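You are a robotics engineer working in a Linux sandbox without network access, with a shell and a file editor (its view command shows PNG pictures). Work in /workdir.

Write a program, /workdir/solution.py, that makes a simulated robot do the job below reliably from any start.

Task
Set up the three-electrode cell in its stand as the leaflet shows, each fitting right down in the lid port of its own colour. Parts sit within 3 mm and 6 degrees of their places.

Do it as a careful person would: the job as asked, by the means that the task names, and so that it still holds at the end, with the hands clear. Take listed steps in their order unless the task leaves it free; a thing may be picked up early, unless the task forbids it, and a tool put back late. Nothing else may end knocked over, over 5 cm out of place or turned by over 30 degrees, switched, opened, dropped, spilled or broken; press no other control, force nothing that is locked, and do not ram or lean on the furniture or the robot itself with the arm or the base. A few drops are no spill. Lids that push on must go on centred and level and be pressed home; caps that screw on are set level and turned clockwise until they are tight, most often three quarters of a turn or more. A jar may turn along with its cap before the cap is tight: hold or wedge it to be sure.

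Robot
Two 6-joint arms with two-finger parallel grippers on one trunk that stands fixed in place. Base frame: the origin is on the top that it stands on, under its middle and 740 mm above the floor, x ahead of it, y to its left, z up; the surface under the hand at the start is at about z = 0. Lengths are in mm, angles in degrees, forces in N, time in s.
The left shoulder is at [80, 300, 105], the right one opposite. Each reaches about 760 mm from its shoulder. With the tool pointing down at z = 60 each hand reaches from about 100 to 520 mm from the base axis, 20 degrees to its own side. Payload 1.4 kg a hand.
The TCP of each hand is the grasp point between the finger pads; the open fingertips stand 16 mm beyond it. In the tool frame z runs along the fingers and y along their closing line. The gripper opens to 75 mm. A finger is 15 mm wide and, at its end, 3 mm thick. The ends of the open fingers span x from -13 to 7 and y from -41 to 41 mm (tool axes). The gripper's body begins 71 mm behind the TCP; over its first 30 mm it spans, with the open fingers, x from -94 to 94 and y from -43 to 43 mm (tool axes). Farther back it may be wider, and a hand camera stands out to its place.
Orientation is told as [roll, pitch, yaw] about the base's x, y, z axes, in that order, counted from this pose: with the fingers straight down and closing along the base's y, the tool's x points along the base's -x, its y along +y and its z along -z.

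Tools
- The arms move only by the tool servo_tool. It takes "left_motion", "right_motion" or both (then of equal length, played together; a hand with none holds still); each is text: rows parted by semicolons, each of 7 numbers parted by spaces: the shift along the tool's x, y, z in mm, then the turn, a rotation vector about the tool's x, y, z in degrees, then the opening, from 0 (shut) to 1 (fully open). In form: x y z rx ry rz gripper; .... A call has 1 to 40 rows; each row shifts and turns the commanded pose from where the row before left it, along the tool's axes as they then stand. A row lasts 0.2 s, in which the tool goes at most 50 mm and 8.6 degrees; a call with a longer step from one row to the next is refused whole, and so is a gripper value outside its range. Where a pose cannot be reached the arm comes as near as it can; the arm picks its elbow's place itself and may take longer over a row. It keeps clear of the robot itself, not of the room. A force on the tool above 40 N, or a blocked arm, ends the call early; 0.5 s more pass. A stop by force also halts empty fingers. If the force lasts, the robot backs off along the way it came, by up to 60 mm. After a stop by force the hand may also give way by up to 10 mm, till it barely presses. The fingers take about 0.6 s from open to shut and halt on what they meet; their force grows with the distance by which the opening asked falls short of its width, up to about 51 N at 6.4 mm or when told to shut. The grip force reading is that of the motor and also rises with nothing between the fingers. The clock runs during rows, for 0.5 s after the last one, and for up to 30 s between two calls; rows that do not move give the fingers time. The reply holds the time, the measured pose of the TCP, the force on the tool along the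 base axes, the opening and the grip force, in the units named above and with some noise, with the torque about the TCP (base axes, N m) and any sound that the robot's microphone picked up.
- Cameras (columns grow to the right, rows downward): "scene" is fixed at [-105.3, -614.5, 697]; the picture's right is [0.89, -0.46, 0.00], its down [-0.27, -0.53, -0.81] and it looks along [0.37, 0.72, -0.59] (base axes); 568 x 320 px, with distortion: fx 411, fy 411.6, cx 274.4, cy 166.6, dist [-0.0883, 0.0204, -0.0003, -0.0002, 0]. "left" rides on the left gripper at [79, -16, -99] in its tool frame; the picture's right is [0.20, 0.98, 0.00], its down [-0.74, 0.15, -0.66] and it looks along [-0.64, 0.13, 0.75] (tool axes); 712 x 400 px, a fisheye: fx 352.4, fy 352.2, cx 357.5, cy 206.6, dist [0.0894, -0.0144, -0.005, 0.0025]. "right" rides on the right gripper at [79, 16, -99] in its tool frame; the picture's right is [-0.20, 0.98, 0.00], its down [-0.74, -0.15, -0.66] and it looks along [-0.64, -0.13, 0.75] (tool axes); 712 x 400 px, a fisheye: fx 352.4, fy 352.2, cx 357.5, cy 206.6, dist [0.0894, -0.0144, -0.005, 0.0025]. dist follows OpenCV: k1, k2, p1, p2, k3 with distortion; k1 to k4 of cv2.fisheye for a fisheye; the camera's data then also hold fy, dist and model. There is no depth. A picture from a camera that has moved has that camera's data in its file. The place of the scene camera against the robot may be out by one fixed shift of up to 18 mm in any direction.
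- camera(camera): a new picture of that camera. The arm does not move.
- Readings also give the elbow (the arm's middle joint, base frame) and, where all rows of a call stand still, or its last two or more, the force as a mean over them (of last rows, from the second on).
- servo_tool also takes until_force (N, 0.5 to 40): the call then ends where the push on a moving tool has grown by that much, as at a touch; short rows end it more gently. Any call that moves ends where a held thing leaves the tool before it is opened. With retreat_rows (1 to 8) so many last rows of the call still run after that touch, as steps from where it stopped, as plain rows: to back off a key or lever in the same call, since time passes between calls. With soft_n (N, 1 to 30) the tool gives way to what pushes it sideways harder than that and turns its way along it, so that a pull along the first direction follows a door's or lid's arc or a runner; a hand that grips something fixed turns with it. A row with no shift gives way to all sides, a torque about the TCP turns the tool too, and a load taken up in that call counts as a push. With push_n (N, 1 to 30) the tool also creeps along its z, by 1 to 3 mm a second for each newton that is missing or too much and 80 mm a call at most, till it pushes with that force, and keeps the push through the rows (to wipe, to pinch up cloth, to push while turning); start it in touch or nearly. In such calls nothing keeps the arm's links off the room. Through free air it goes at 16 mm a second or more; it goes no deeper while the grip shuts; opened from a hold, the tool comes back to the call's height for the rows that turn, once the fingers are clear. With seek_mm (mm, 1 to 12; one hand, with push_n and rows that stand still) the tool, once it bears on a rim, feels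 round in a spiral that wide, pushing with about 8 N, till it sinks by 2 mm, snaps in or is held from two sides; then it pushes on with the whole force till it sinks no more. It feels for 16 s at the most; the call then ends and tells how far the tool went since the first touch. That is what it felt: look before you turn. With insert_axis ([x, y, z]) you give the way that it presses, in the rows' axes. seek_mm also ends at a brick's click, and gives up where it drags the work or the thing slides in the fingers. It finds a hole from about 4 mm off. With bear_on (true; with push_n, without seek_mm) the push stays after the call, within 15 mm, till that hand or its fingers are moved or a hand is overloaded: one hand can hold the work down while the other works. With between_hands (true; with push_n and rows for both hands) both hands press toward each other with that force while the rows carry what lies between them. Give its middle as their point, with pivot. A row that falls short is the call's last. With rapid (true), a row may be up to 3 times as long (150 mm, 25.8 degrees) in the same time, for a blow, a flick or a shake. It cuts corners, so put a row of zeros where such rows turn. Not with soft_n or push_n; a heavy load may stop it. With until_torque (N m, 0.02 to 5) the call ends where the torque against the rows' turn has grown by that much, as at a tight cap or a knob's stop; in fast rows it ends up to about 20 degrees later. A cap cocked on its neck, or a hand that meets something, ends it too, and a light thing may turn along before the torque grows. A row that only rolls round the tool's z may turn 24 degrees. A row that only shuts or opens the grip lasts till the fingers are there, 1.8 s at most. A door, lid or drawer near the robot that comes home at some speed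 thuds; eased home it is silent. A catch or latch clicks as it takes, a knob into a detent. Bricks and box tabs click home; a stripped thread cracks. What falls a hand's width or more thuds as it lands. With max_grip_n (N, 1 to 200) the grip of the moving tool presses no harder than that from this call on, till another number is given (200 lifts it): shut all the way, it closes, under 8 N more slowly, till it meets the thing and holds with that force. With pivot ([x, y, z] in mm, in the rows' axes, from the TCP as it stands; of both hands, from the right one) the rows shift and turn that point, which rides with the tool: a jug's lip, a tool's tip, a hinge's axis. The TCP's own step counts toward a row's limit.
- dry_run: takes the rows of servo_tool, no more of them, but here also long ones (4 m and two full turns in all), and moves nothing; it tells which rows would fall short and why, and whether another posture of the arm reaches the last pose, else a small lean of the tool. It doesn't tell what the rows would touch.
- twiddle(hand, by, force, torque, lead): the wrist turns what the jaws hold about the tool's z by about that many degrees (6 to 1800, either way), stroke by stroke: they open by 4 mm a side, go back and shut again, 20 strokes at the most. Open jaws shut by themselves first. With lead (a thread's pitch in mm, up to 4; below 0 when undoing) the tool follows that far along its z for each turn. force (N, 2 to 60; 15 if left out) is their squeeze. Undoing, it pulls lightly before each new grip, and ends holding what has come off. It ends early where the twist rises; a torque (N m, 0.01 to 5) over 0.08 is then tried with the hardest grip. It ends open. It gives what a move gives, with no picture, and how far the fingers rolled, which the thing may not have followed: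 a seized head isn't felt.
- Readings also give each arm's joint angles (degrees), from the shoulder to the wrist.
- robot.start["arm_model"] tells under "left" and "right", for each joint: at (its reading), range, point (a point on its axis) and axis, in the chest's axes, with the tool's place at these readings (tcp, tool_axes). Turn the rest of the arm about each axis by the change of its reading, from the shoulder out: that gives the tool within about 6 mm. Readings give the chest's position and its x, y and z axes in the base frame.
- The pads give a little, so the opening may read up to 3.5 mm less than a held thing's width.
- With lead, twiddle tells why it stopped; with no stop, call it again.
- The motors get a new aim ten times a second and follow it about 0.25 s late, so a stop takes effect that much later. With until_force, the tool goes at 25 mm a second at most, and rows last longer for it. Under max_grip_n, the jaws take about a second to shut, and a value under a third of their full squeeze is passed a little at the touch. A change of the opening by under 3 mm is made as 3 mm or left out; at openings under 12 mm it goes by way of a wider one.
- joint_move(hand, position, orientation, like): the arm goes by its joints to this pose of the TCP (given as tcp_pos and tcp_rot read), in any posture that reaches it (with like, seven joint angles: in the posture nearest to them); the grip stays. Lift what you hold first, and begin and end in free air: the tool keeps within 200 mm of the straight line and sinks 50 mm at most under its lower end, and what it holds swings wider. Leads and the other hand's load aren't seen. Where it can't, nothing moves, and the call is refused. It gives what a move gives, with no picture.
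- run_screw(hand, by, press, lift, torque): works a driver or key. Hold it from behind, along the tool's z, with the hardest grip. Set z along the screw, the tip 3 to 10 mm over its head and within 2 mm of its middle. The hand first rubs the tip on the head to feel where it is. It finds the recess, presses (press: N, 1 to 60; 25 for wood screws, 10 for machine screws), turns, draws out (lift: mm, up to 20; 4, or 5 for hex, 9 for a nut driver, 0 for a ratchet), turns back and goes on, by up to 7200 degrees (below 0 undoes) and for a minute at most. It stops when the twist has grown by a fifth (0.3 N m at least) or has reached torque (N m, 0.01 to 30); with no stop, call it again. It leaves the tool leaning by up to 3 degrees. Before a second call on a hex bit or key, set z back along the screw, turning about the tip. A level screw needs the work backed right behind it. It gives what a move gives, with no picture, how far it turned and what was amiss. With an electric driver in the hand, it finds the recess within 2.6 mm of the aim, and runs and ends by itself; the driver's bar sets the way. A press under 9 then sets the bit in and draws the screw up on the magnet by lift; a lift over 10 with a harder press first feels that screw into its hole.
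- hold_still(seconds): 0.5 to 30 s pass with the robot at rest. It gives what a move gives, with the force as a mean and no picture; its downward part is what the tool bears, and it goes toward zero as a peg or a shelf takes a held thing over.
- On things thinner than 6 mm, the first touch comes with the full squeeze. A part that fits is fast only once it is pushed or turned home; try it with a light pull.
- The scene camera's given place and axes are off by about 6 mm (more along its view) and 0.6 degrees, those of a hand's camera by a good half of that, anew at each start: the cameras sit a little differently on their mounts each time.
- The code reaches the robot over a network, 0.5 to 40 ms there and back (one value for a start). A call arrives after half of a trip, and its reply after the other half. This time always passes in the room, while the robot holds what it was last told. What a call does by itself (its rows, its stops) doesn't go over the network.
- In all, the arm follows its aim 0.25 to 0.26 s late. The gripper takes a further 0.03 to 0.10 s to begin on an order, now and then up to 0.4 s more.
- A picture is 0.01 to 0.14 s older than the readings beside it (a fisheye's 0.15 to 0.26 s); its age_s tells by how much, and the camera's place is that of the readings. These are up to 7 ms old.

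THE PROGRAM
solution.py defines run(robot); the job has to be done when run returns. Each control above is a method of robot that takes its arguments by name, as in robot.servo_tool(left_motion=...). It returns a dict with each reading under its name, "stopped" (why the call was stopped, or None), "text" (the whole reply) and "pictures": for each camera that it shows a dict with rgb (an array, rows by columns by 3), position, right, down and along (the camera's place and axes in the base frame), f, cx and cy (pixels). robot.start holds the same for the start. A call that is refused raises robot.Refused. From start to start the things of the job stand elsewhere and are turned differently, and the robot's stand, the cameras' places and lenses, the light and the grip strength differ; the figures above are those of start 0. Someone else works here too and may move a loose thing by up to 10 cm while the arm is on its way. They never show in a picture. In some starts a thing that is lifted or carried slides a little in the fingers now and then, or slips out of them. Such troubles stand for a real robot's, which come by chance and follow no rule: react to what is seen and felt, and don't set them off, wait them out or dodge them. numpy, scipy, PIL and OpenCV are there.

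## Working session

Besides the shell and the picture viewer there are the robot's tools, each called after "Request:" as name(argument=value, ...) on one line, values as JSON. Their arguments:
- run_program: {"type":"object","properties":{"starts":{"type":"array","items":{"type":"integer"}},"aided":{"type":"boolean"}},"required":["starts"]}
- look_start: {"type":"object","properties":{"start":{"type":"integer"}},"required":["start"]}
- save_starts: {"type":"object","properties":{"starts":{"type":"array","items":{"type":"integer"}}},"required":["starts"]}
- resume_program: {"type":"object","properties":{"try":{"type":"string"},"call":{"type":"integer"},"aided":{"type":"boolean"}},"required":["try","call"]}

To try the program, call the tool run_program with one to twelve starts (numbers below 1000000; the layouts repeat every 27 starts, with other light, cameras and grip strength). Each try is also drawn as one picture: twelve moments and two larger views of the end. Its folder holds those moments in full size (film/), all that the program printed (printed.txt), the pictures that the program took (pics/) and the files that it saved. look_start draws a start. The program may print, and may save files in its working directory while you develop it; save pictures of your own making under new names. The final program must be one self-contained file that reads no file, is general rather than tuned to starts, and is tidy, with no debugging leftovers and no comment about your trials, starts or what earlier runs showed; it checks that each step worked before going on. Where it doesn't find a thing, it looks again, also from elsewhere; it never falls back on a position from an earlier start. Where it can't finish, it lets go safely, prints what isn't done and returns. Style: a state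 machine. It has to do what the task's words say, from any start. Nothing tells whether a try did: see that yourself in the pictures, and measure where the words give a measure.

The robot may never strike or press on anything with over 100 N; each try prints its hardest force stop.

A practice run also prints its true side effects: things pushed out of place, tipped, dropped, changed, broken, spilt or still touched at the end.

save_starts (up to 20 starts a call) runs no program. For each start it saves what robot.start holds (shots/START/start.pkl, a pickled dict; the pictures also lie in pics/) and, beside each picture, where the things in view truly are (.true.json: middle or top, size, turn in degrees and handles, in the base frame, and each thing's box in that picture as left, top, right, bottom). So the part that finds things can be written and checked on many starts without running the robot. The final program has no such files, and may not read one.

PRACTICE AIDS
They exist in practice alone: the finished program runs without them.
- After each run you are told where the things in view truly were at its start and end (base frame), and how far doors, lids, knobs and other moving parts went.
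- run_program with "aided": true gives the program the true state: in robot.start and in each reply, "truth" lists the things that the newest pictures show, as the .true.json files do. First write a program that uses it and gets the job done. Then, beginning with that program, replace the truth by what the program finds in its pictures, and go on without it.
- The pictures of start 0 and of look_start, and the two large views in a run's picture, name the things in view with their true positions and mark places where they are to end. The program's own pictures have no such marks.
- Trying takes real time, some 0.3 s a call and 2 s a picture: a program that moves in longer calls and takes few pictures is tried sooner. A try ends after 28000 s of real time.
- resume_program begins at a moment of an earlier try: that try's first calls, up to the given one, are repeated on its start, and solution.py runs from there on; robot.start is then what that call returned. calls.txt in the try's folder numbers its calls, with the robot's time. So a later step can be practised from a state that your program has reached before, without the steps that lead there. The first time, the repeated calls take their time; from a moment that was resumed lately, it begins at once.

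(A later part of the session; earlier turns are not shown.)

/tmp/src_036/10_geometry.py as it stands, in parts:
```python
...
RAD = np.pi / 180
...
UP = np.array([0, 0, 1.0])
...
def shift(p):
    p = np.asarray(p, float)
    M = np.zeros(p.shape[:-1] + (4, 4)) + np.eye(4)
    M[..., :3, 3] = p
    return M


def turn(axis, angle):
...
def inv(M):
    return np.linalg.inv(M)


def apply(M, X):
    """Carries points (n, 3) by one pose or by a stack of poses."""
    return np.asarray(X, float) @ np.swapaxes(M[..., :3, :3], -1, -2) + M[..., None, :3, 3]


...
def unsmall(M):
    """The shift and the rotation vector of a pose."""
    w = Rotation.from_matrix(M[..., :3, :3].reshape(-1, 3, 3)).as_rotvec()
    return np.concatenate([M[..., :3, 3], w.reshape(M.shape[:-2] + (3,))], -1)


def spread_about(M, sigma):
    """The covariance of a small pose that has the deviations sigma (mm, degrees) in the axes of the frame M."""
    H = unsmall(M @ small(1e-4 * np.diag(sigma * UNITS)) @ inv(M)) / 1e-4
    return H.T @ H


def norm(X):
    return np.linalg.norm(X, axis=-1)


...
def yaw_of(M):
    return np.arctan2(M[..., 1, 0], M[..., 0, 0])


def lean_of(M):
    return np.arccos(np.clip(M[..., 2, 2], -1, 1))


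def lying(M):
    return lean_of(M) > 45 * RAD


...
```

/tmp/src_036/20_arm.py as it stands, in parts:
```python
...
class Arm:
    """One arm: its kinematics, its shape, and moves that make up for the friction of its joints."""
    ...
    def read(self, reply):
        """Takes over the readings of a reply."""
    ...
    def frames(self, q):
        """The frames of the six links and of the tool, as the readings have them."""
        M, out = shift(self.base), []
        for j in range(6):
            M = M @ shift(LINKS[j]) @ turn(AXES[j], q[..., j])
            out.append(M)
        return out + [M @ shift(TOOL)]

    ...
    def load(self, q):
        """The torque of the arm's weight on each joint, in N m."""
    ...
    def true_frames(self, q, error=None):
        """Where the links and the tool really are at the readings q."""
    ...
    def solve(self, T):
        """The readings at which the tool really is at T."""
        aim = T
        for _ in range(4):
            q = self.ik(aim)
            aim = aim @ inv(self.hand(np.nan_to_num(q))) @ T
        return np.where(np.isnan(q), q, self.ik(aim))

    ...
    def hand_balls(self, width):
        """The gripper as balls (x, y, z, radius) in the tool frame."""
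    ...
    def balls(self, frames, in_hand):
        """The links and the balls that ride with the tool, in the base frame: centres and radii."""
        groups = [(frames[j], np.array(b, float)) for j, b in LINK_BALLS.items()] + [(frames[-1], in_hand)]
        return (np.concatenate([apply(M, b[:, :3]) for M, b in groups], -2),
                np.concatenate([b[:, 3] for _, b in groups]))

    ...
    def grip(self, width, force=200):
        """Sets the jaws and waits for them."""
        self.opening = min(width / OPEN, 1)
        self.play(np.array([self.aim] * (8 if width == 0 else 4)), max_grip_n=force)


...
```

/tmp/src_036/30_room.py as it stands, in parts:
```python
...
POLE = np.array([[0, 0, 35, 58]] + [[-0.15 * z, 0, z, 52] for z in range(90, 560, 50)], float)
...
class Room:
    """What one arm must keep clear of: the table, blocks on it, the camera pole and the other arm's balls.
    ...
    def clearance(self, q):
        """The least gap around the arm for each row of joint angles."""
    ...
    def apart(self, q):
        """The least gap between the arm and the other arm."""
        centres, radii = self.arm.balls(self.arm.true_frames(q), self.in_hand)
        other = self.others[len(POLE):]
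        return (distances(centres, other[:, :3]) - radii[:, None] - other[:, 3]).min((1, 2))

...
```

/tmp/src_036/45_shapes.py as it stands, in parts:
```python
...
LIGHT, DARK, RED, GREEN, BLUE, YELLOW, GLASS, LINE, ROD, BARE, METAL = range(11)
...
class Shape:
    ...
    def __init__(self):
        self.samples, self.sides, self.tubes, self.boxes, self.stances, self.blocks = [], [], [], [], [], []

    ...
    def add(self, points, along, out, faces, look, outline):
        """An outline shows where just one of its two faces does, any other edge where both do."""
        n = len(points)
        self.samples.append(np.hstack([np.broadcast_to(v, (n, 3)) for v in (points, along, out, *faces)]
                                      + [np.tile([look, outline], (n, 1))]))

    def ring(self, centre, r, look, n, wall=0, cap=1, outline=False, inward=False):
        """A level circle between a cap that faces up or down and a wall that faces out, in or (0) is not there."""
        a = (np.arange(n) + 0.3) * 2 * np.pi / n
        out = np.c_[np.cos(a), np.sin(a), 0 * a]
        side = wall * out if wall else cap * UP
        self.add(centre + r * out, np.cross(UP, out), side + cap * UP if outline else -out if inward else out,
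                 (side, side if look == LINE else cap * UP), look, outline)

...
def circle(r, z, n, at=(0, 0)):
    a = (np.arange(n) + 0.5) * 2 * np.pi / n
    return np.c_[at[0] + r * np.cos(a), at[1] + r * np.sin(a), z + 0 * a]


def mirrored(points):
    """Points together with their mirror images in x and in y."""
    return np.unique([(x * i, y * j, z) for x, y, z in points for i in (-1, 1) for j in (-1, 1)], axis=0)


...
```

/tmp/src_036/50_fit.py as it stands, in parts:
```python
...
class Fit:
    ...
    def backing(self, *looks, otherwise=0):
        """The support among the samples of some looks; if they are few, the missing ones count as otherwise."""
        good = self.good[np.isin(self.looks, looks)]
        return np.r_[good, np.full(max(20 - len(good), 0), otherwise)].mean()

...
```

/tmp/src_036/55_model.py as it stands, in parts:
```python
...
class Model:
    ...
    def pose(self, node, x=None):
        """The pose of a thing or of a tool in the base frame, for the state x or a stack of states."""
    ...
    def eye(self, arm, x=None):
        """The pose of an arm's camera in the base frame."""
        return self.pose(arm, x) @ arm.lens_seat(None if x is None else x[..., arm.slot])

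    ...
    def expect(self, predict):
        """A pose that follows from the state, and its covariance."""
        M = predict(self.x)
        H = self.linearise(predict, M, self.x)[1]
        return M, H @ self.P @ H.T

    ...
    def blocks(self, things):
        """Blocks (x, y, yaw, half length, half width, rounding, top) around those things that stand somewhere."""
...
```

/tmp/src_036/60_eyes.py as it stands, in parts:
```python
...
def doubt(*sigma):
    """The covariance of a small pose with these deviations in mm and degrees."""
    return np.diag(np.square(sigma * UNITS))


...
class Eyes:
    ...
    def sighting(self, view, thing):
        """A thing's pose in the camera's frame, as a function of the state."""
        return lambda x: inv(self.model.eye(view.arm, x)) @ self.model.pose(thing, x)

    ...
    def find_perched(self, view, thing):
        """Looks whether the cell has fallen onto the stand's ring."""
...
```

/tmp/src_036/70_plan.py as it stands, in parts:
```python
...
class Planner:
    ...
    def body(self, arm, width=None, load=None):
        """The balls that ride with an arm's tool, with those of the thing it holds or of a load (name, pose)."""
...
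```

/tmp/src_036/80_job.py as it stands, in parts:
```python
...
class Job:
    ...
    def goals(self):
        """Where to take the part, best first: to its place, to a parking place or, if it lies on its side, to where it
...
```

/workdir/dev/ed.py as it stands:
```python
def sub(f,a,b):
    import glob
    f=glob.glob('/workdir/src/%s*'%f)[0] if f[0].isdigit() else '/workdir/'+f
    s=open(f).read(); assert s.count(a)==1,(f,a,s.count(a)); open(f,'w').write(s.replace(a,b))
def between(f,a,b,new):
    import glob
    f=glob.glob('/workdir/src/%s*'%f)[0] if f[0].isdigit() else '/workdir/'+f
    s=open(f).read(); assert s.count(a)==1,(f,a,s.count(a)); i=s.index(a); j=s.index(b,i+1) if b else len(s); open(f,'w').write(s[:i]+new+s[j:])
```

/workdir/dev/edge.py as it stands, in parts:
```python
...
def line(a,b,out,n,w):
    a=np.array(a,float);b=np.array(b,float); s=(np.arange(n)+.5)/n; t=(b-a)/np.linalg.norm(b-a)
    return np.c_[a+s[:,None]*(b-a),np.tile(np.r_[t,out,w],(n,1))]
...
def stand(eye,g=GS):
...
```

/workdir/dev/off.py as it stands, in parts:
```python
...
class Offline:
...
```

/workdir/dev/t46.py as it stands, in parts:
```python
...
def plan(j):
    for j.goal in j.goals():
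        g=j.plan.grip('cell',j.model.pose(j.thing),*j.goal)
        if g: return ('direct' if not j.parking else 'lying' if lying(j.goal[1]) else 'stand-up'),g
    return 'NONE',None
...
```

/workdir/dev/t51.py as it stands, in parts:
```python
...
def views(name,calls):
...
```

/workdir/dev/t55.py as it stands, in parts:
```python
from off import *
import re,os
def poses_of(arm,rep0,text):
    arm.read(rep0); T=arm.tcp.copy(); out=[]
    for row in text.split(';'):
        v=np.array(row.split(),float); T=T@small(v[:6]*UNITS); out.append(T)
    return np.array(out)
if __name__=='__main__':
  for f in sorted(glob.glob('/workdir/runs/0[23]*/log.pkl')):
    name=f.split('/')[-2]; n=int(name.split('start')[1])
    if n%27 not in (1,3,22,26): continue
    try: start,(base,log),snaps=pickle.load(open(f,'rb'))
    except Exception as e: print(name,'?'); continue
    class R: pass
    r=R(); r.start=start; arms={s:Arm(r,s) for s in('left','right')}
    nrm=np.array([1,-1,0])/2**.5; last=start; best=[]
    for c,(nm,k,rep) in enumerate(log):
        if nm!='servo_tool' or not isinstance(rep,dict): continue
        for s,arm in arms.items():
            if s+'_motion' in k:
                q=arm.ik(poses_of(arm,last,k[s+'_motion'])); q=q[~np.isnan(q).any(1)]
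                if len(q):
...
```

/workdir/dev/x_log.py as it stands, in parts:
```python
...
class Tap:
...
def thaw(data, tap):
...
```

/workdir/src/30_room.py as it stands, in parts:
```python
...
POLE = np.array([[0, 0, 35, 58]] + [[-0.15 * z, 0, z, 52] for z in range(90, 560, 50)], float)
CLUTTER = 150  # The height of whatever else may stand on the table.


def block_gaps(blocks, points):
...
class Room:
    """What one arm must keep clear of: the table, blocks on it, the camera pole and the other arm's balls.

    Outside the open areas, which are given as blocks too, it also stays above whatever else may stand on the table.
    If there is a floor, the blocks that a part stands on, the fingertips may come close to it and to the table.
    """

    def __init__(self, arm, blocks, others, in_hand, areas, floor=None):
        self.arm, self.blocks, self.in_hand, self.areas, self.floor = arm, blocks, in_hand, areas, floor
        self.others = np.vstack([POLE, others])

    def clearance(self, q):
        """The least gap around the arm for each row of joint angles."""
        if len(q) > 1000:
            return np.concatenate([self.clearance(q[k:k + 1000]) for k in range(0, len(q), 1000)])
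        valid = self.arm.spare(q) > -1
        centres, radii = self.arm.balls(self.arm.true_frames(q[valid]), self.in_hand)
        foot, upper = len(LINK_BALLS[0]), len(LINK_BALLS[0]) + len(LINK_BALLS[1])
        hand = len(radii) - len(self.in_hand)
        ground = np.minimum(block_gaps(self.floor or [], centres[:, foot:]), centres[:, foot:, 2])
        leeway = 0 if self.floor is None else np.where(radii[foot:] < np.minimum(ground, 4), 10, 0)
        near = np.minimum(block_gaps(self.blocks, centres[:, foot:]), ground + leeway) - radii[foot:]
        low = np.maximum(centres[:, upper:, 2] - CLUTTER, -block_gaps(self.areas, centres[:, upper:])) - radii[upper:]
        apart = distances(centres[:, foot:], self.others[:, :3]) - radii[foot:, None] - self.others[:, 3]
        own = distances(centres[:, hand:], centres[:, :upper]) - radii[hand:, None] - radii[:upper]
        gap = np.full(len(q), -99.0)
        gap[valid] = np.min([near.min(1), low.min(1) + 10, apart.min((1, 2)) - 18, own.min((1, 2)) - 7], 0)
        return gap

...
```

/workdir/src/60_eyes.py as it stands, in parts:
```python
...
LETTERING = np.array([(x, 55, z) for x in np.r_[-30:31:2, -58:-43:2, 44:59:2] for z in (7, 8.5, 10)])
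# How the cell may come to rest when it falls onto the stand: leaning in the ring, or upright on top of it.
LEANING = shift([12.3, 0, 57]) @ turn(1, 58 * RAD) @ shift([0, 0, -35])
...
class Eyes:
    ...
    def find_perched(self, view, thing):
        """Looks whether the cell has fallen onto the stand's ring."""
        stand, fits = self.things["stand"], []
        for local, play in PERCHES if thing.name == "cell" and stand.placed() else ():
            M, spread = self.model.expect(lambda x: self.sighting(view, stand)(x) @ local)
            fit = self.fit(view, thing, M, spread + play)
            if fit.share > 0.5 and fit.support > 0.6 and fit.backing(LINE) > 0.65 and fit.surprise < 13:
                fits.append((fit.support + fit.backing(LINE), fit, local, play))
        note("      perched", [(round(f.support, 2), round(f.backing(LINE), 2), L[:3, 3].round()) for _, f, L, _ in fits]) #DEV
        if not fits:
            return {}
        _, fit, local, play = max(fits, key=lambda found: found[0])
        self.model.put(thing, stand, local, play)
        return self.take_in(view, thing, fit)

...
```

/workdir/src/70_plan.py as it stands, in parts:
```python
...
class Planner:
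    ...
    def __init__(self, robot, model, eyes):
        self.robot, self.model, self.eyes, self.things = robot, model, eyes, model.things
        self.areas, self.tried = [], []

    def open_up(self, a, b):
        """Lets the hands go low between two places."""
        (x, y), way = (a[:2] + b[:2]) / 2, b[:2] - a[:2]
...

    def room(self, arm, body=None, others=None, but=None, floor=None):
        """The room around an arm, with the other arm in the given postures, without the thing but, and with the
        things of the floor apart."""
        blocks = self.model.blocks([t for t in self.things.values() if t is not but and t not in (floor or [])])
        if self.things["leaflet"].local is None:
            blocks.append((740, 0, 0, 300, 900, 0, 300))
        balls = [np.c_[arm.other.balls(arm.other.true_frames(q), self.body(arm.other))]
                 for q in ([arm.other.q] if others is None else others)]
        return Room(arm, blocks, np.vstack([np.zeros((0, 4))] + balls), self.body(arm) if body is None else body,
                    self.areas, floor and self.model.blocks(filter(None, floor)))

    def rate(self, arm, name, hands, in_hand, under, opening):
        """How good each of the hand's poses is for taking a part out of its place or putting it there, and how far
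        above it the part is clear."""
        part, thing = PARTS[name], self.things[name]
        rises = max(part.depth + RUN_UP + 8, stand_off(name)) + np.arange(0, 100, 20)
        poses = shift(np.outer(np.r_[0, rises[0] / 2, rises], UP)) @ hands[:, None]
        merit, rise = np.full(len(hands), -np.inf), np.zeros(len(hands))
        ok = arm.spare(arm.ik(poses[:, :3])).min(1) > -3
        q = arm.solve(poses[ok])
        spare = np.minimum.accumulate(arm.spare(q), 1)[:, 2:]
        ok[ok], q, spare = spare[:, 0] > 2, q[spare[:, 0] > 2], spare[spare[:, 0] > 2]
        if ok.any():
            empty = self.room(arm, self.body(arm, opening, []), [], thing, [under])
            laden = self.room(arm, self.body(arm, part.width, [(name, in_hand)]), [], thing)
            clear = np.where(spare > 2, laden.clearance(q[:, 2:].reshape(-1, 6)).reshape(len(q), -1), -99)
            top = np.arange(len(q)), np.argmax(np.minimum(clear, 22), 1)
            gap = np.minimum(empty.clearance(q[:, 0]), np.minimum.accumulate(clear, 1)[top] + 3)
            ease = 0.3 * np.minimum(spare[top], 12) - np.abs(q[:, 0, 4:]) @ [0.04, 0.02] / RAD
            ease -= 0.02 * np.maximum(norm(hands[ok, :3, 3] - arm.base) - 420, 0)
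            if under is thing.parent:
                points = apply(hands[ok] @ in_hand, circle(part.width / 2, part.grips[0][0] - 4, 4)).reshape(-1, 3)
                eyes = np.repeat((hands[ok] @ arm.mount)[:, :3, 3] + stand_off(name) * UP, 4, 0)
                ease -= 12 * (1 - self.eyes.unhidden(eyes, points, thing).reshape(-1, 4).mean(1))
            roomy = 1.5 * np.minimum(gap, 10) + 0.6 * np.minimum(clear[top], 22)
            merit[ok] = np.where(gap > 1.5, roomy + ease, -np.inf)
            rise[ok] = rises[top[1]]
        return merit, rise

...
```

View /tmp/m.png

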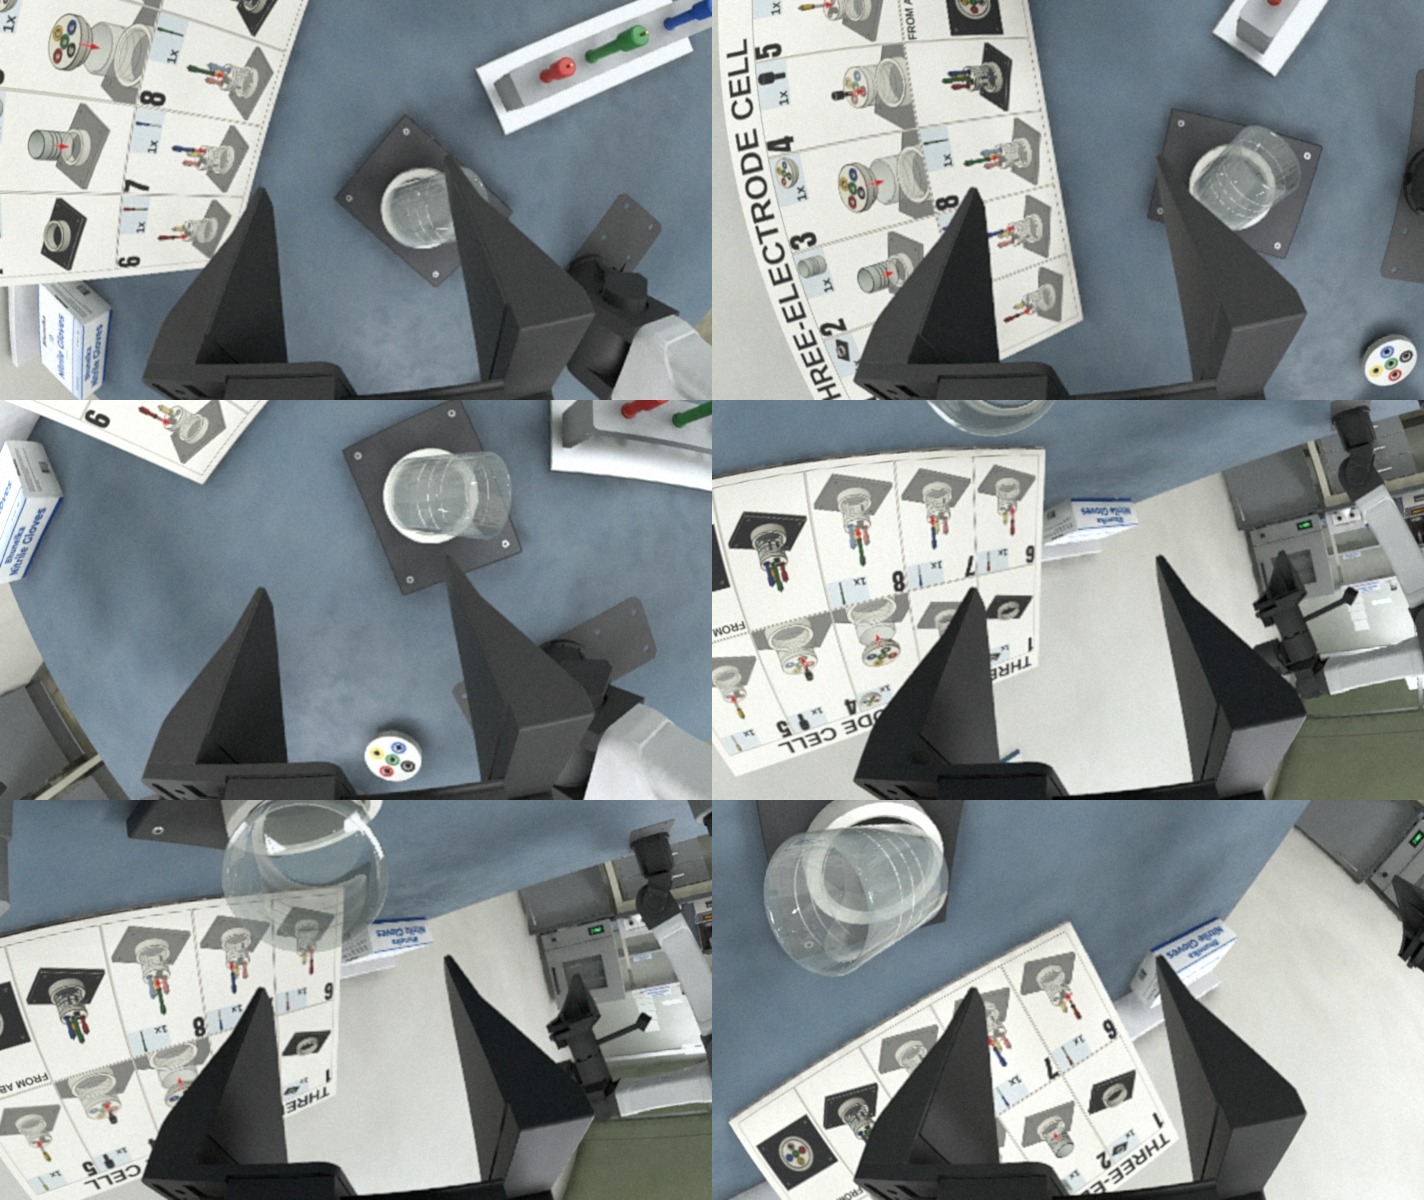

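```bash
cd /workdir/dev; nproc; cat > t60.py <<'E'
from t51 import *
def lean(o,z,t): return shift([o,0,z])@turn(1,t*RAD)@shift([0,0,-35])
C=[('033_start4',range(37,56)),('033_start5',range(22,40)),('033_start13',range(18,38)),('036_start25',range(20,50)),('036_start7',range(18,28)),('036_start17',range(18,28)),('033_start0',range(0,30)),('033_start24',range(0,24)),('031_start1',range(0,30)),('036_start22',range(20,50))]
for name,calls in C[int(sys.argv[1])::int(sys.argv[2])]:
  out=[]
  for c,j,arm,v,T in views(name,calls):
    st=j.things['stand']; S=j.model.pose(st); eye=inv(S)@j.model.eye(arm); line=''
    for L,sg in ((lean(12.3,57,58),[1,1,.7,1.2,1.2,6]),(lean(12.7,57.3,57),[1.4,1.4,1,2.5,2.5,6])):
        F=[]
        for a in range(0,360,15):
            P=turn(2,a*RAD)@L; M,spread=j.model.expect(lambda x: j.eyes.sighting(v,st)(x)@P)
            fit=j.eyes.fit(v,j.things['cell'],M,spread+spread_about(inv(L),np.array(sg,float)))
            if fit.share > 0.5 and fit.support > 0.6 and fit.backing(LINE) > 0.65 and fit.surprise < 13: F.append(fit)
        if F:
            f=max(F,key=lambda f:f.support+f.backing(LINE)); W=eye@f.M
            line+=' | s%.2f l%.2f su%2.0f %.0f>%4.0f'%(f.support,f.backing(LINE),f.surprise,lean_of(W)/RAD,np.arctan2(W[1,2],W[0,2])/RAD)
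        else: line+=' | '+' '*24
    out.append('   %d%s'%(c,line) if line.strip(' |') else None)
  print(name,len(out),'\n'+'\n'.join(filter(None,out)),flush=True)
E
for i in 0 1 2 3; do OMP_NUM_THREADS=1 timeout 560 python3 t60.py $i 4 > /tmp/t60_$i.txt 2>&1 & done; wait; cat /tmp/t60_?.txt
```

```text
2
033_start4 7 
   37 | s0.83 l0.89 su 9 59> -16 | s0.81 l0.86 su 9 59> -15
036_start7 1 

031_start1 6 

033_start5 5 
   22 | s0.66 l0.96 su 8 58>  32 | s0.64 l0.97 su 9 58>  32
   30 | s0.76 l0.93 su 2 59>  34 | s0.76 l0.93 su 5 59>  34
   36 | s0.72 l0.74 su 9 58>  31 | s0.71 l0.72 su 2 58>  31
036_start17 2 
   22 | s0.74 l1.00 su11 59> -44 | s0.74 l1.00 su 1 59> -44
036_start22 6 

033_start13 6 
   18 | s0.86 l0.89 su 2 58> 130 | s0.70 l0.92 su 2 57> 129
   24 | s0.66 l0.75 su11 59> 131 | s0.65 l0.73 su 4 58> 130
   28 | s0.73 l0.71 su 2 58> 130 | s0.76 l0.71 su 5 58> 130
033_start0 5 

036_start25 10 
   30 | s0.63 l0.78 su 5 57>  66 |                         
033_start24 5 
```

```bash
cd /workdir/dev; python3 - <<'E'
from ed import *
between('60',"# How the cell may come to rest when it falls","BENCH =",'''# How the cell may come to rest when it falls onto the stand: leaning in the ring, or upright on it or beside it.
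LEANS = [shift([x, 0, 57]) @ turn(1, lean * RAD) @ shift([0, 0, -35]) for x, lean in ((12.3, 58.5), (13.3, 53.5))]
PERCHES = [(turn(2, yaw * RAD) @ M, spread_about(inv(M), np.array([1.1, 1.1, 0.8, 1.5, 1.5, 6])))
           for yaw in range(0, 360, 15) for M in LEANS]
PERCHES += [(shift(at), doubt(5, 5, 0.3, 0.5, 0.5, 0)) for at in np.vstack(
    [circle(13, 35, 6), circle(27, 35, 12), mirrored([(67, 16, 15), (62, 34, 15), (50, 49, 15)])])]
''')
sub('60',"Looks whether the cell has fallen onto the stand's ring.","Looks whether the cell has fallen onto the stand.")
sub('30','''    """What one arm must keep clear of: the table, blocks on it, the camera pole and the other arm's balls.
''','''    """What one arm must keep clear of: the table, blocks on it, walls, the camera pole and the other arm's balls.
''')
sub('30','''    def __init__(self, arm, blocks, others, in_hand, areas, floor=None):
        self.arm, self.blocks, self.in_hand, self.areas, self.floor = arm, blocks, in_hand, areas, floor
        self.others = np.vstack([POLE, others])
''','''    def __init__(self, arm, blocks, walls, others, in_hand, areas, floor=None):
        self.arm, self.blocks, self.in_hand, self.areas, self.floor = arm, blocks, in_hand, areas, floor
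        self.walls, self.others = walls, np.vstack([POLE, others])
''')
sub('30','''        gap = np.full(len(q), -99.0)
        gap[valid] = np.min([near.min(1), low.min(1) + 10, apart.min((1, 2)) - 18, own.min((1, 2)) - 7], 0)
''','''        wall = (self.walls[:, 2] - centres[..., :2] @ self.walls[:, :2].T).min(-1, initial=999) - radii
        gap = np.full(len(q), -99.0)
        gap[valid] = np.min([near.min(1), low.min(1) + 10, apart.min((1, 2)) - 18, own.min((1, 2)) - 7, wall.min(1)], 0)
''')
sub('70','''        self.areas, self.tried = [], []

''','''        self.areas, self.tried = [], []
        self.free = np.vstack([np.c_[arm.balls(arm.true_frames(arm.q), self.body(arm))] for arm in model.arms])

''')
sub('70','''    def room(self, arm, body=None''','''    def walls(self):
        """Where the wall behind the leaflet may run at worst, as lines (normal x, normal y, distance): it faces about
        the leaflet's way, and it leaves room for the leaflet and for the arms as they stood at first."""
        if self.things["leaflet"].lost:
            return np.array([[1, 0, 700.0]])
        W = self.model.pose(self.things["leaflet"])
        angles = np.clip(yaw_of(W) / RAD + np.linspace(65, 115, 5), -45, 45) * RAD
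        normals = np.c_[np.cos(angles), np.sin(angles)]
        free = np.vstack([self.free, np.c_[apply(W, [(-230, 194, 0), (230, 194, 0)]), [0, 0]]])
        return np.c_[normals, (free[:, :2] @ normals.T + free[:, 3:]).max(0) + 30]

    def room(self, arm, body=None''')
sub('70','''        return Room(arm, blocks, np.vstack([np.zeros((0, 4))] + balls), self.body(arm) if body is None else body,
                    self.areas, floor and self.model.blocks(filter(None, floor)))
''','''        return Room(arm, blocks, self.walls(), np.vstack([np.zeros((0, 4))] + balls),
                    self.body(arm) if body is None else body, self.areas,
                    floor and self.model.blocks(filter(None, floor)))
''')
sub('30',".min(-1, initial=999) - radii",".min(-1) - radii")
sub('70','''            gap = np.minimum(empty.clearance(q[:, 0]), np.minimum.accumulate(clear, 1)[top] + 3)
''','''            gap = np.minimum(empty.clearance(q[:, 0]), np.minimum.accumulate(clear, 1)[top] + 3)
            gap = np.minimum(gap, empty.clearance(q[:, 1]) + 4)
''')
E
grep -n "def mirrored" -A5 ../src/45_shapes.py; grep -n "def circle" -A5 ../src/*.py; cat plantest3.py | head -60; cat t46.py
```

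```text
108:def mirrored(points):
109-    """Points together with their mirror images in x and in y."""
110-    return np.unique([(x * i, y * j, z) for x, y, z in points for i in (-1, 1) for j in (-1, 1)], axis=0)
111-
112-
113-# The fittings in the leaflet's order: their ports on the lid, their slots along the rack, their looks, and their
../src/45_shapes.py:103:def circle(r, z, n, at=(0, 0)):
../src/45_shapes.py-104-    a = (np.arange(n) + 0.5) * 2 * np.pi / n
../src/45_shapes.py-105-    return np.c_[at[0] + r * np.cos(a), at[1] + r * np.sin(a), z + 0 * a]
../src/45_shapes.py-106-
../src/45_shapes.py-107-
../src/45_shapes.py-108-def mirrored(points):
# lying parts; can the plan be made?
from plantest2 import *
rng=np.random.default_rng(int(sys.argv[1]))
for n in map(int,sys.argv[2:]):
    line=''; t0=time.time()
    for what in ('cell','black','red','green'):
        T=layout(n); j=setup(n,T); th=j.things[what]; a=j.model.pose(th)[:3,3]; b=j.model.pose(j.things['stand'])[:3,3]
        for name in PARTS:
            if name==what: break
            j.model.put(j.things[name],*j.places[name],IN_HOLE)
        for _ in range(1000):
            p=(a+rng.uniform()*(b-a)+rng.normal(0,30,3))*[1,1,0]; W=upright(*p,rng.uniform(0,7))@th.shape.stances[what=='cell'][2][0]
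            pts=apply(W,[(0,0,0),(0,0,-SHAFT.get(what,0)),(0,0,HEAD_TOP.get(what,70))])*[1,1,0]
            if block_gaps(j.model.blocks([t for t in j.things.values() if t is not th]),pts).min()>(35 if what=='cell' else 12): break
        j.model.put(th,None,W,IN_HOLE); line+=' | %s(%d,%d) gap %d '%(what[:3],*W[:2,3],block_gaps(j.model.blocks([t for t in j.things.values() if t is not th]),pts[2]))+step(j,what)
    print(n,line,'%.0fs'%(time.time()-t0),flush=True)
from off import *
import sys
def jobs():
    runs=[p.split('/')[-2] for p in sorted(glob.glob('/workdir/runs/*/log.pkl')) if p.split('/')[-2]>='021'][::-1]
    done={}
    for name in runs:
        n=int(name.split('start')[1].split('_')[0])%27
        if n in done: continue
        r=Offline(name,0)
        for s in [s for s in r.snaps if s[1]=='grasp'][:1]:
            done[n]=(r.start,s[2])
    return done
if not os.path.exists('/tmp/jobs.pkl'): pickle.dump(jobs(),open('/tmp/jobs.pkl','wb'))
J=pickle.load(open('/tmp/jobs.pkl','rb'))
class R0:
    Refused=Exception
    def __init__(s,start): s.start=start
def job(n):
    return thaw(J[n][1],Tap(R0(J[n][0])))[0]
def lay(j,c,az):
    W=shift([*c,28.5])@turn(2,az*RAD)@turn(1,90*RAD)@shift([0,0,-35]); t=j.things['cell']; j.model.put(t,None,W,resting(W,NUDGED)); t.fell=True; j.name='cell'; j.plan.tried=[]; return W
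def cases(per):
    rng=np.random.default_rng(1); out=[]
    for n in sorted(J):
        j=job(n); a,b=j.model.pose(j.things['cell'])[:2,3],j.model.pose(j.things['stand'])[:2,3]; k=0
        while k<per:
            c=a+rng.uniform(0,0.6)*(b-a)+rng.normal(0,45,2); az=rng.uniform(-180,180)
            ends=np.c_[c+np.outer([-35,0,35],[np.cos(az*RAD),np.sin(az*RAD)]),[5]*3]
            if block_gaps(j.model.blocks([t for t in j.things.values() if t.name!='cell']),ends).min()>27: out.append((n,c.round(),round(az))); k+=1
    return out
def plan(j):
    for j.goal in j.goals():
        g=j.plan.grip('cell',j.model.pose(j.thing),*j.goal)
        if g: return ('direct' if not j.parking else 'lying' if lying(j.goal[1]) else 'stand-up'),g
    return 'NONE',None
if __name__=='__main__':
    C=[(23,np.array([369,-160]),a) for a in (127,37,-53,-143)]+[(0,np.array([397,269]),a) for a in (0,90,180,-90)]+cases(3)
    for n,c,az in C[int(sys.argv[1])::2]:
        j=job(n); lay(j,c,az); t=time.time(); how,g=plan(j)
        print(n,c,az,how,g and (g[0].side,round(180-lean_of(g[1])/RAD)),'%.0fs'%(time.time()-t),flush=True)
```

```bash
cd /workdir/dev; cat > t61.py <<'E'
from off import *
import sys
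done=set(); runs=[]
for p in sorted(glob.glob('/workdir/runs/*/log.pkl'))[::-1]:
    name=p.split('/')[-2]; n=int(name.split('start')[1].split('_')[0])%27
    if name[:3] in('021','026','027','028','029','030') and n not in done: done.add(n); runs.append((n,name))
for n,name in sorted(runs)[int(sys.argv[1])::2]:
    r=Offline(name,0); line=''; seen=set(); t=time.time()
    for c,state,data in r.snaps:
        if state!='approach': continue
        j=thaw(data,Tap(r))[0]
        if j.name in seen or j.name in('yellow','red'): continue
        seen.add(j.name); arms=[Arm(r,s) for s in('left','right')]
        j.plan.free=np.vstack([np.c_[a.balls(a.true_frames(a.q),a.hand_balls(a.width))] for a in arms]); j.plan.tried=[]
        g=j.plan.grip(j.name,j.model.pose(j.thing),*j.goal)
        d=g and (g[0] is not j.arm or norm(unsmall(inv(g[1])@j.hold)[3:])>1*RAD)
        line+=' %s%s:%s'%(j.name[:3],'(P)'*j.parking,'NONE' if not g else 'same' if not d else '%s%.0f>%s%.0f/%.0f'%(j.arm.side[0],180-lean_of(j.hold)/RAD,g[0].side[0],180-lean_of(g[1])/RAD,norm(unsmall(inv(g[1])@j.hold)[3:])/RAD))
    print(n,name,line,'%.0fs'%(time.time()-t),flush=True)
E
for i in 0 1; do OMP_NUM_THREADS=1 timeout 560 python3 t61.py $i > /tmp/t61_$i.txt 2>&1 & done; wait; cat /tmp/t61_?.txt | sort -n
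```

```text
1 030_start1  cel:same lid:same bla:same blu:same gre:same 1s
2 029_start3026  cel:same lid:same bla:same blu:same gre:same 0s
3 030_start3  cel:same lid:same bla:same blu:same gre:same 1s
4 021_start2002  cel:r20>r20/4 lid:r20>r20/1 bla:same blu:r20>r20/2 gre:r36>r36/3 1s
5 021_start2003  cel:r20>r20/2 lid:r20>r20/2 bla:same blu:r28>r28/3 gre:r52>r52/4 1s
6 030_start6  cel:same lid:same bla:same blu:same gre:same 0s
7 021_start1006  cel:r20>r20/4 lid:r28>r28/5 bla:same blu:r28>r28/3 gre:r44>r44/2 1s
9 030_start9  cel:same lid:same bla:same blu:same gre:same 0s
14 026_start2039  cel:same lid:same bla:same blu:same gre:same 1s
15 027_start2013  cel:same lid:same bla:same blu:same gre:same 1s
16 027_start2014  cel:same lid:same bla:same blu:same gre:same 1s
17 027_start2015  cel:same lid:same bla:same blu:same 0s
18 027_start2016  cel:same lid:same bla:same blu:same gre:same 0s
20 030_start20  cel:same lid:same bla:same blu:same gre:same 1s
21 026_start2019  cel:same lid:same bla:same blu:same gre:same 0s
22 027_start2020  cel:same lid:same bla:same blu:same gre:same 1s
23 026_start2021  cel:same lid:same bla:same blu:same gre:same 0s
24 027_start2022  cel:same lid:same bla:same blu:same gre:same 0s
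25 027_start2023  cel:same lid:same bla:same blu:same gre:same 1s
26 026_start2024  cel:same lid:same bla:same blu:same gre:same 1s
```

```bash
cd /workdir/dev; grep -n "^DROPS" ../solution.py | cut -c1-1500; cat x_log.py | head -90
```

```text
2182:DROPS = [([395.6, 294.4, 114.4, 183.6, -625.9, 125.2], [('cell', 'carry', 11), ('end', 'cell', 'x')]), ([397.7, 295.0, 115.4, 398.2, -295.5, 122.4], [('cell', 'carry', 11), ('end', 'cell', 'x')]), ([397.1, 294.3, 106.3, 397.5, -294.6, 122.2], [('cell', 'carry', 10), ('end', 'cell', 'x')]), ([397.5, 295.4, 114.1, 185.6, -627.8, 124.5], [('cell', 'carry', 7), ('end', 'cell', 'x')]), ([397.1, 294.1, 114.7, 397.9, -295.3, 122.3], [('cell', 'carry', 5), ('end', 'cell', 'x')]), ([397.8, 294.8, 114.4, 397.8, -294.6, 122.1], [('cell', 'carry', 9), ('end', 'cell', 'x')]), ([398.2, 294.8, 117.2, 162.5, -539.2, 125.8], [('cell', 'carry', 10), ('end', 'cell', 'x')]), ([397.6, 294.4, 114.6, 387.9, -220.0, 122.1], [('cell', 'carry', 9), ('end', 'cell', 'x')]), ([397.9, 293.8, 113.9, 397.7, -294.9, 121.9], [('cell', 'carry', 8), ('end', 'cell', 'x')]), ([396.9, 295.3, 119.1, 157.4, -539.1, 123.3], [('cell', 'carry', 10), ('end', 'cell', 'x')]), ([397.4, 294.4, 114.6, 398.3, -294.8, 122.1], [('cell', 'carry', 9), ('end', 'cell', 'x')]), ([398.1, 294.7, 114.7, 397.8, -294.3, 121.9], [('end', 'cell', 'x')])]


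import pickle, time, traceback, io, builtins
RESUME = None
DROPS = None
np.set_printoptions(suppress=True)
TRUE = {'cell stand':'stand','cell lid':'lid','glass cell':'cell','electrode holder':'rack','port stopper':'black','gas tube':'yellow','counter electrode':'red','reference electrode':'blue','working electrode':'green'}
class Early(Exception): pass
class Tap:
    def __init__(s, robot):
        s.robot, s.start, s.log, s.truth, s.base, s.spent, s.Refused = robot, robot.start, [], {}, 0, {}, robot.Refused
        s.drops, s.state = [], None
        if DROPS and type(robot).__name__ != 'Offline':
            s.drops = list(min(DROPS, key=lambda d: norm(np.subtract(d[0], robot.start['left_tcp_pos'] + robot.start['right_tcp_pos'])))[1])
    def inject(s, name, kw):
        if name == 'servo_tool' and s.drops and s.drops[0][0] == '*':
            s.rng = s.__dict__.get('rng') or np.random.default_rng(s.drops[0][1])
            key = [k for k in kw if k.endswith('_motion')][0]; rows = kw[key].split('; ')
            if len(rows) > 5 and s.rng.random() < s.drops[0][2]:
                r = dict(s.robot.servo_tool(**{**kw, key: '; '.join(rows[:s.rng.integers(1, len(rows))])})); r['stopped'] = 'test %s %s' % (s.job.name, s.state); return r
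            return
        if name != 'servo_tool' or not s.drops or isinstance(s.drops[0][2], str) or (s.job.name, s.state) != s.drops[0][:2] or s.job.thing.parent is not s.job.arm: return
        key = s.job.arm.side + '_motion'
        if key not in kw: return
        rows = kw[key].split('; '); k = max(1, int(len(rows) * s.drops[0][2])); w = (s.job.part.width + 7) / 75
        if isinstance(s.drops[0][2], int):
            k = min(s.drops[0][2], len(rows) - 2); arm = s.job.arm; rows = rows[:k] + [x.rsplit(' ', 1)[0] + ' %.3f' % (w + 0.05) for x in rows[k:k + 3]]
            r = dict(s.robot.servo_tool(**{key: '; '.join(rows)})); r['stopped'] = 'test: let go'; aim = arm.aim; arm.read(r)
            for x in rows: aim = aim @ small(np.array(x.split()[:6], float) * UNITS)
            step = unsmall(inv(aim) @ arm.fk(arm.q + arm.sag)) / UNITS
            s.robot.servo_tool(**{key: ' '.join('%.4f' % v for v in step) + ' %.3f; 0 0 0 0 0 0 0; 0 0 0 0 0 0 0; 0 0 0 0 0 0 0' % w}); r[arm.side + '_gripper_width'] = 0.0
            print('   LET GO', s.drops.pop(0), 'of', len(kw[key].split('; ')), r[arm.side + '_tcp_pos'], [(t['centre'], t['tilt']) for t in r.get('truth') or [] if TRUE.get(t['name']) == s.job.name]); return r
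        s.robot.servo_tool(**{key: '; '.join(rows[:k])})
        if len(s.drops[0]) > 3 and abs(s.drops[0][3]) > 1: s.robot.servo_tool(**{key: '; '.join(['0 0 0 0 %.1f 0 0' % (s.drops[0][3] / 6)] * 6)})
        s.robot.servo_tool(**{key: '; '.join(['0 0 0 0 0 0 %.3f' % w] * 5)})
        if len(s.drops[0]) < 4 and s.job.name in ('cell', 'lid'): s.robot.servo_tool(**{key: '; '.join(['%.1f %.1f %.1f 0 0 0 %.3f' % (*(10 * s.job.arm.hand()[2, :3]), w)] * 4)})
        r = dict(s.robot.servo_tool(**{key: '; '.join(['0 0 0 0 0 0 0'] * 3)})); r['stopped'] = 'test: let go'
        print('   LET GO', s.drops.pop(0), r[s.job.arm.side + '_tcp_pos']); return r
    def misplace(s):
        j = s.job
        if s.drops and isinstance(s.drops[0][2], str) and j.todo and (j.todo[0], s.state) == s.drops[0][:2]:
            _, _, name, far = s.drops.pop(0); t = j.things[name]; rng = np.random.default_rng(len(s.log)); best = None
            rest = j.model.blocks([o for o in j.things.values() if o.root() is not t])
            for a in rng.uniform(0, 7, 12):
                W = shift([far * np.cos(a), far * np.sin(a), 0]) @ t.local @ turn(2, rng.normal(0, 0.2) * far / 100)
                pts = apply(W, mirrored([(dict(rack=115, stand=70).get(name, 25), dict(rack=35, stand=55).get(name, 25), 5), (0, 30, 5)]))
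                m = min(block_gaps(rest, pts).min(), 40) + min(min(norm(pts - a.base).min() for a in j.arms) - 170, 0) + min(440 - min(norm(W[:3, 3] - a.base) for a in j.arms), 0)
                if best is None or m > best[0]: best = m, W
            print('   MISPLACED', name, (best[1] - t.local)[:2, 3].round(), round(wrap(yaw_of(best[1]) - yaw_of(t.local)) / RAD)); t.local = best[1]
    def __getattr__(s, name):
        def call(**kw):
            t = time.time(); r = s.inject(name, kw) or getattr(s.robot, name)(**kw); s.spent[name] = s.spent.get(name, 0) + time.time() - t; s.log.append((name, kw, r)); n = s.base + len(s.log)
            if r.get('stopped'): note('   STOP', n, r['stopped'])
            for w in ('left the', 'slip', 'thud', 'click', 'crack', 'sound', 'hear', 'out of reach'):
                if w in r.get('text', ''): print('   TEXT', n, [l for l in r['text'].split('\n') if w in l]); break
            for t in r.get('truth') or []:
                o = s.truth.get(t['name']); s.truth[t['name']] = t
                if o and t['name'] in TRUE and TRUE[t['name']] != s.job.name and norm(np.subtract(o['centre'], t['centre'])) > 1.8: (print if norm(np.subtract(o['centre'], t['centre'])) > 4 else note)('   TRUTH moved', n, t['name'], o['centre'], t['centre'], t['tilt'])
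                if TRUE.get(t['name'], 0) == s.job.name and s.job.thing.parent is s.job.arm:
                    a = s.job.arm; H = shift(r[a.side + '_tcp_pos']) if name != 'camera' else None
                    if H is not None:
                        H[:3, :3] = Rotation.from_euler('xyz', r[a.side + '_tcp_rot'], degrees=True).as_matrix() * [-1, 1, -1]; H = a.hand(a.ik(H))
                    note('      truth', t['centre'], t['yaw'], t['tilt'], 'inhand', apply(inv(a.hand() if H is None else H), [t['centre']])[0].round(1))
            return r
        return call
def freeze(job, state):
    class P(pickle.Pickler):
        def persistent_id(s, o):
            if isinstance(o, Tap): return 'tap'
            if isinstance(o, View): return 'view'
            if o is job.eyes.album and len(o) >= 10: return 'album'
            if isinstance(o, type) and globals().get(o.__name__) is o: return 'cls:' + o.__name__
            if isinstance(o, Shape): return 'shape:' + [k for k, v in SHAPES.items() if v is o][0]
    f = io.BytesIO(); P(f).dump((job, state, RNG.bit_generator.state)); return f.getvalue()
def thaw(data, tap):
    class U(pickle.Unpickler):
        def persistent_load(s, k): return tap if k == 'tap' else None if k == 'view' else [None] * 10 if k == 'album' else globals()[k[4:]] if k[:4] == 'cls:' else SHAPES[k[6:]]
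    job, state, RNG.bit_generator.state = U(io.BytesIO(data)).load()
    for arm in job.arms: arm.error = job.model.x[arm.slot]
    return job, state
def run(robot, resume=None):
    tap = Tap(robot); t0 = time.time(); log = []; snaps = []; resume = resume or RESUME
    def note(*w):
        log.append(' '.join(map(str, (tap.base + len(tap.log),) + w)))
        if w[0] == '--' and tap.drops and tap.drops[-1][0] == 'end' and tap.drops[-1][1] not in tap.job.todo: raise Early
        if w[0] == '--': tap.state = w[1]; tap.misplace(); snaps.append((tap.base + len(tap.log), w[1], freeze(tap.job, w[1])))
    globals()['note'] = note; globals()['print'] = lambda *w: (note(*w), builtins.print(*w))[0]
    look = Eyes.look
    def spy(self, arm):
        seen = look(self, arm); note('   look', arm.side[0], ' '.join(n[:3] + '-+'[int(v)] for n, v in seen.items())); return seen
```

```bash
cd /workdir/dev; cat > t62.py <<'E'
from t51 import *
def free(j,r):
    j.plan.free=np.vstack([np.c_[a.balls(a.true_frames(a.q),a.hand_balls(a.width))] for a in [Arm(r,s) for s in('left','right')]])
r=Offline('036_start2',0)
for c,state,data in r.snaps:
    if state=='approach' and 20<c<50:
        j=thaw(data,Tap(r))[0]; free(j,r); j.plan.tried=[]
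        for j.goal in j.goals():
            g=j.plan.grip(j.name,j.model.pose(j.thing),*j.goal)
            if g: break
        print(c,j.arm.side,180-lean_of(j.hold)/RAD,'->',g and (g[0].side,180-lean_of(g[1])/RAD,j.parking,lying(j.goal[1])))
for name,calls in (('036_start22',range(22,48)),('036_start25',range(20,32))):
    for c,j,arm,v,T in views(name,calls):
        globals()['note']=lambda *w: print(name,c,*w)
        j.eyes.find_perched(v,j.things['cell'])
E
timeout 560 python3 t62.py 2>&1 | sed 's/np.float64//g; s/array//g' | cut -c1-220
```

```text
24 left 96.99999999999996 -> ('left', (96.99999999999996), True, np.True_)
39 left 60.99999999999997 -> ('left', (60.99999999999997), False, np.False_)
46 left 54.0 -> ('left', (59.99999999999996), False, np.False_)
      perched [((0.76), (0.81), ([ 50., -49.,  15.])), ((0.77), (0.81), ([ 62., -34.,  15.]))]
      perched []
      perched []
      perched []
      perched []
      perched [((0.74), (0.68), ([ -7., -13.,  36.])), ((0.78), (0.73), ([ -4., -14.,  36.]))]
      perched []
      perched [((0.65), (0.76), ([ -7., -13.,  36.]))]
      perched [((0.64), (0.8), ([ -9., -15.,  39.]))]
```

```bash
cd /workdir/dev; cat > t63.py <<'E'
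from t55 import *
import re
S=[];P=[]
for f in sorted(glob.glob('/workdir/runs/0[123]*/log.pkl')):
    name=f.split('/')[-2]
    if int(name[:3])<16: continue
    try: start,(base,log),snaps=pickle.load(open(f,'rb'))
    except Exception as e: continue
    class R: pass
    r=R(); r.start=start; arms={s:Arm(r,s) for s in('left','right')}; best=[]; cnt=0
    for c,(nm,k,rep) in enumerate(log):
        if nm!='servo_tool' or not isinstance(rep,dict) or 'left_tcp_pos' not in rep: continue
        for s,arm in arms.items():
            if s+'_motion' in k and rep[s+'_joint angles'][3]>125:
                arm.read(rep); F=arm.frames(arm.q); v=(F[-1]@arm.mount-F[1])[:3,3]; v=apply(inv(F[0]),[(F[-1]@arm.mount)[:3,3]])[0]; D=norm(v-[20,0,105])
                if "robot's body" in rep['text']:
                    cnt+=1
                    if cnt<4: S.append((name,c+1,round(D),v.round()))
                else: best.append((round(D),c+1,tuple(v.round().astype(int).tolist())))
    if best and min(best)[0]<86: P.append((min(best),name))
for s in S: print(*s)
for p in sorted(P): print(*p)
E
python3 t63.py
```

```text
016_start2 23 68 [ 74. -31. 133.]
016_start2 25 69 [ 76. -31. 131.]
016_start2 26 69 [ 76. -31. 131.]
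023_start2009 15 71 [ 84.  25. 123.]
024_start2009 15 71 [ 84.  27. 120.]
025_start2009 15 71 [ 84.  27. 119.]
033_start24 65 84 [89. 35. 71.]
033_start24 71 87 [91. 34. 69.]
033_start24 77 84 [90. 31. 72.]
036_start2 44 76 [ 93. -17. 113.]
036_start2 54 74 [90.  7. 82.]
036_start2 55 74 [90.  7. 83.]
036_start9 21 111 [ 70. -93. 140.]
(69, 24, (75, -31, 133)) 016_start2
(71, 16, (84, 24, 123)) 023_start2009
(71, 16, (84, 27, 118)) 025_start2009
(71, 16, (84, 27, 120)) 024_start2009
(71, 47, (84, 18, 128)) 016_start16
(72, 132, (85, 21, 82)) 033_start24
(73, 40, (64, 58, 114)) 032_start2
(74, 39, (86, 33, 113)) 033_start15
(75, 27, (85, 38, 113)) 024_start2008
(76, 45, (93, -17, 112)) 036_start2
(76, 60, (63, -17, 165)) 016_start18
(78, 29, (77, 46, 133)) 026_start2039
(79, 17, (88, 39, 112)) 018_start1010
(80, 42, (89, 34, 129)) 027_start2014
(81, 31, (96, 16, 127)) 023_start2003
(83, 28, (100, -1, 82)) 036_start5
(83, 31, (96, 24, 127)) 026_start2023
(84, 31, (97, 24, 128)) 027_start2023
(84, 33, (98, 20, 128)) 024_start2003
(84, 81, (68, 45, 157)) 017_start125
(85, 15, (92, 45, 113)) 032_start11
(85, 31, (92, 40, 127)) 025_start2014
```

```bash
cd /workdir/dev; python3 - <<'E'
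from ed import *
sub('30','''        gap = np.full(len(q), -99.0)
        gap[valid] = np.min([near.min(1), low.min(1) + 10, apart.min((1, 2)) - 18, own.min((1, 2)) - 7, wall.min(1)], 0)
''','''        frames = self.arm.frames(q[valid])
        fold = norm((frames[-1] @ self.arm.mount - frames[1])[:, :3, 3]) - FOLD
        gap = np.full(len(q), -99.0)
        gap[valid] = np.min([near.min(1), low.min(1) + 10, apart.min((1, 2)) - 18, own.min((1, 2)) - 7, wall.min(1),
                             fold], 0)
''')
sub('30','''CLUTTER = 150  # The height of whatever else may stand on the table.
''','''CLUTTER = 150  # The height of whatever else may stand on the table.
FOLD = 75  # The robot lets no hand camera come nearer to its shoulder, going by the readings.
''')
E
timeout 200 python3 t62.py 2>&1 | head -3 | cut -c1-220; for i in 0 1; do OMP_NUM_THREADS=1 timeout 300 python3 t61.py $i > /tmp/t61_$i.txt 2>&1 & done; wait; cat /tmp/t61_?.txt | sort -n | grep -v "cel:same lid:same bla:same blu:same gre:same"
```

```text
24 left 96.99999999999996 -> ('left', np.float64(96.99999999999996), True, np.True_)
39 left 60.99999999999997 -> ('left', np.float64(60.99999999999997), False, np.False_)
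46 left 54.0 -> ('left', np.float64(59.999999999999986), False, np.False_)
2 029_start3026  cel:l20>l20/8 lid:same bla:same blu:same gre:same 0s
4 021_start2002  cel:r20>r20/4 lid:r20>r20/1 bla:same blu:r20>r20/2 gre:r36>r36/3 1s
5 021_start2003  cel:r20>r20/2 lid:r20>r20/2 bla:same blu:r28>r28/3 gre:r52>r52/4 0s
7 021_start1006  cel:r20>r20/4 lid:r28>r28/5 bla:same blu:r28>r28/3 gre:r44>r44/2 1s
17 027_start2015  cel:same lid:same bla:same blu:same 0s
```

```bash
cd /workdir/dev; cat > t64.py <<'E'
from t51 import *
r=Offline('036_start2',0)
for c,state,data in r.snaps:
    if state in('approach','grasp','lift') and 35<c<55:
        j=thaw(data,Tap(r))[0]; arm=j.arm
        G=j.model.pose(j.thing)@inv(j.hold); q=arm.solve(shift(np.outer([0,15,31,46,62,82,102],UP))@G); F=arm.frames(q)
        print(c,state,j.model.pose(j.thing)[:3,3].round(),norm((F[-1]@arm.mount-F[1])[:,:3,3]).round(),(F[-1]@arm.mount)[:,2,3].round(),(arm.sag/RAD).round(1))
E
python3 t64.py
```

```text
39 approach [314. 285.  29.] [ 79.  74.  72.  74.  79.  88. 101.] [ 73.  88. 104. 119. 135. 155. 175.] [-0.2 -0.2 -0.1  0.1 -0.  -0.4]
43 grasp [312. 283.  29.] [ 76.  72.  72.  74.  80.  91. 105.] [ 78.  93. 109. 124. 140. 160. 180.] [-0.3  0.2 -0.3 -0.1 -0.2 -0.2]
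46 approach [312. 283.  29.] [86. 79. 75. 74. 76. 83. 94.] [ 60.  75.  91. 106. 122. 142. 162.] [-0.3 -0.2 -1.1  0.6 -0.2 -0.2]
51 grasp [312. 283.  29.] [86. 79. 75. 74. 76. 83. 94.] [ 60.  75.  91. 106. 122. 142. 162.] [ 0.5 -0.2 -1.3  0.6  0.   0.1]
53 lift [312. 284.  29.] [86. 79. 75. 74. 76. 83. 94.] [ 60.  75.  91. 106. 122. 142. 162.] [ 0.4 -0.3 -1.3  0.7  0.  -0.1]
```

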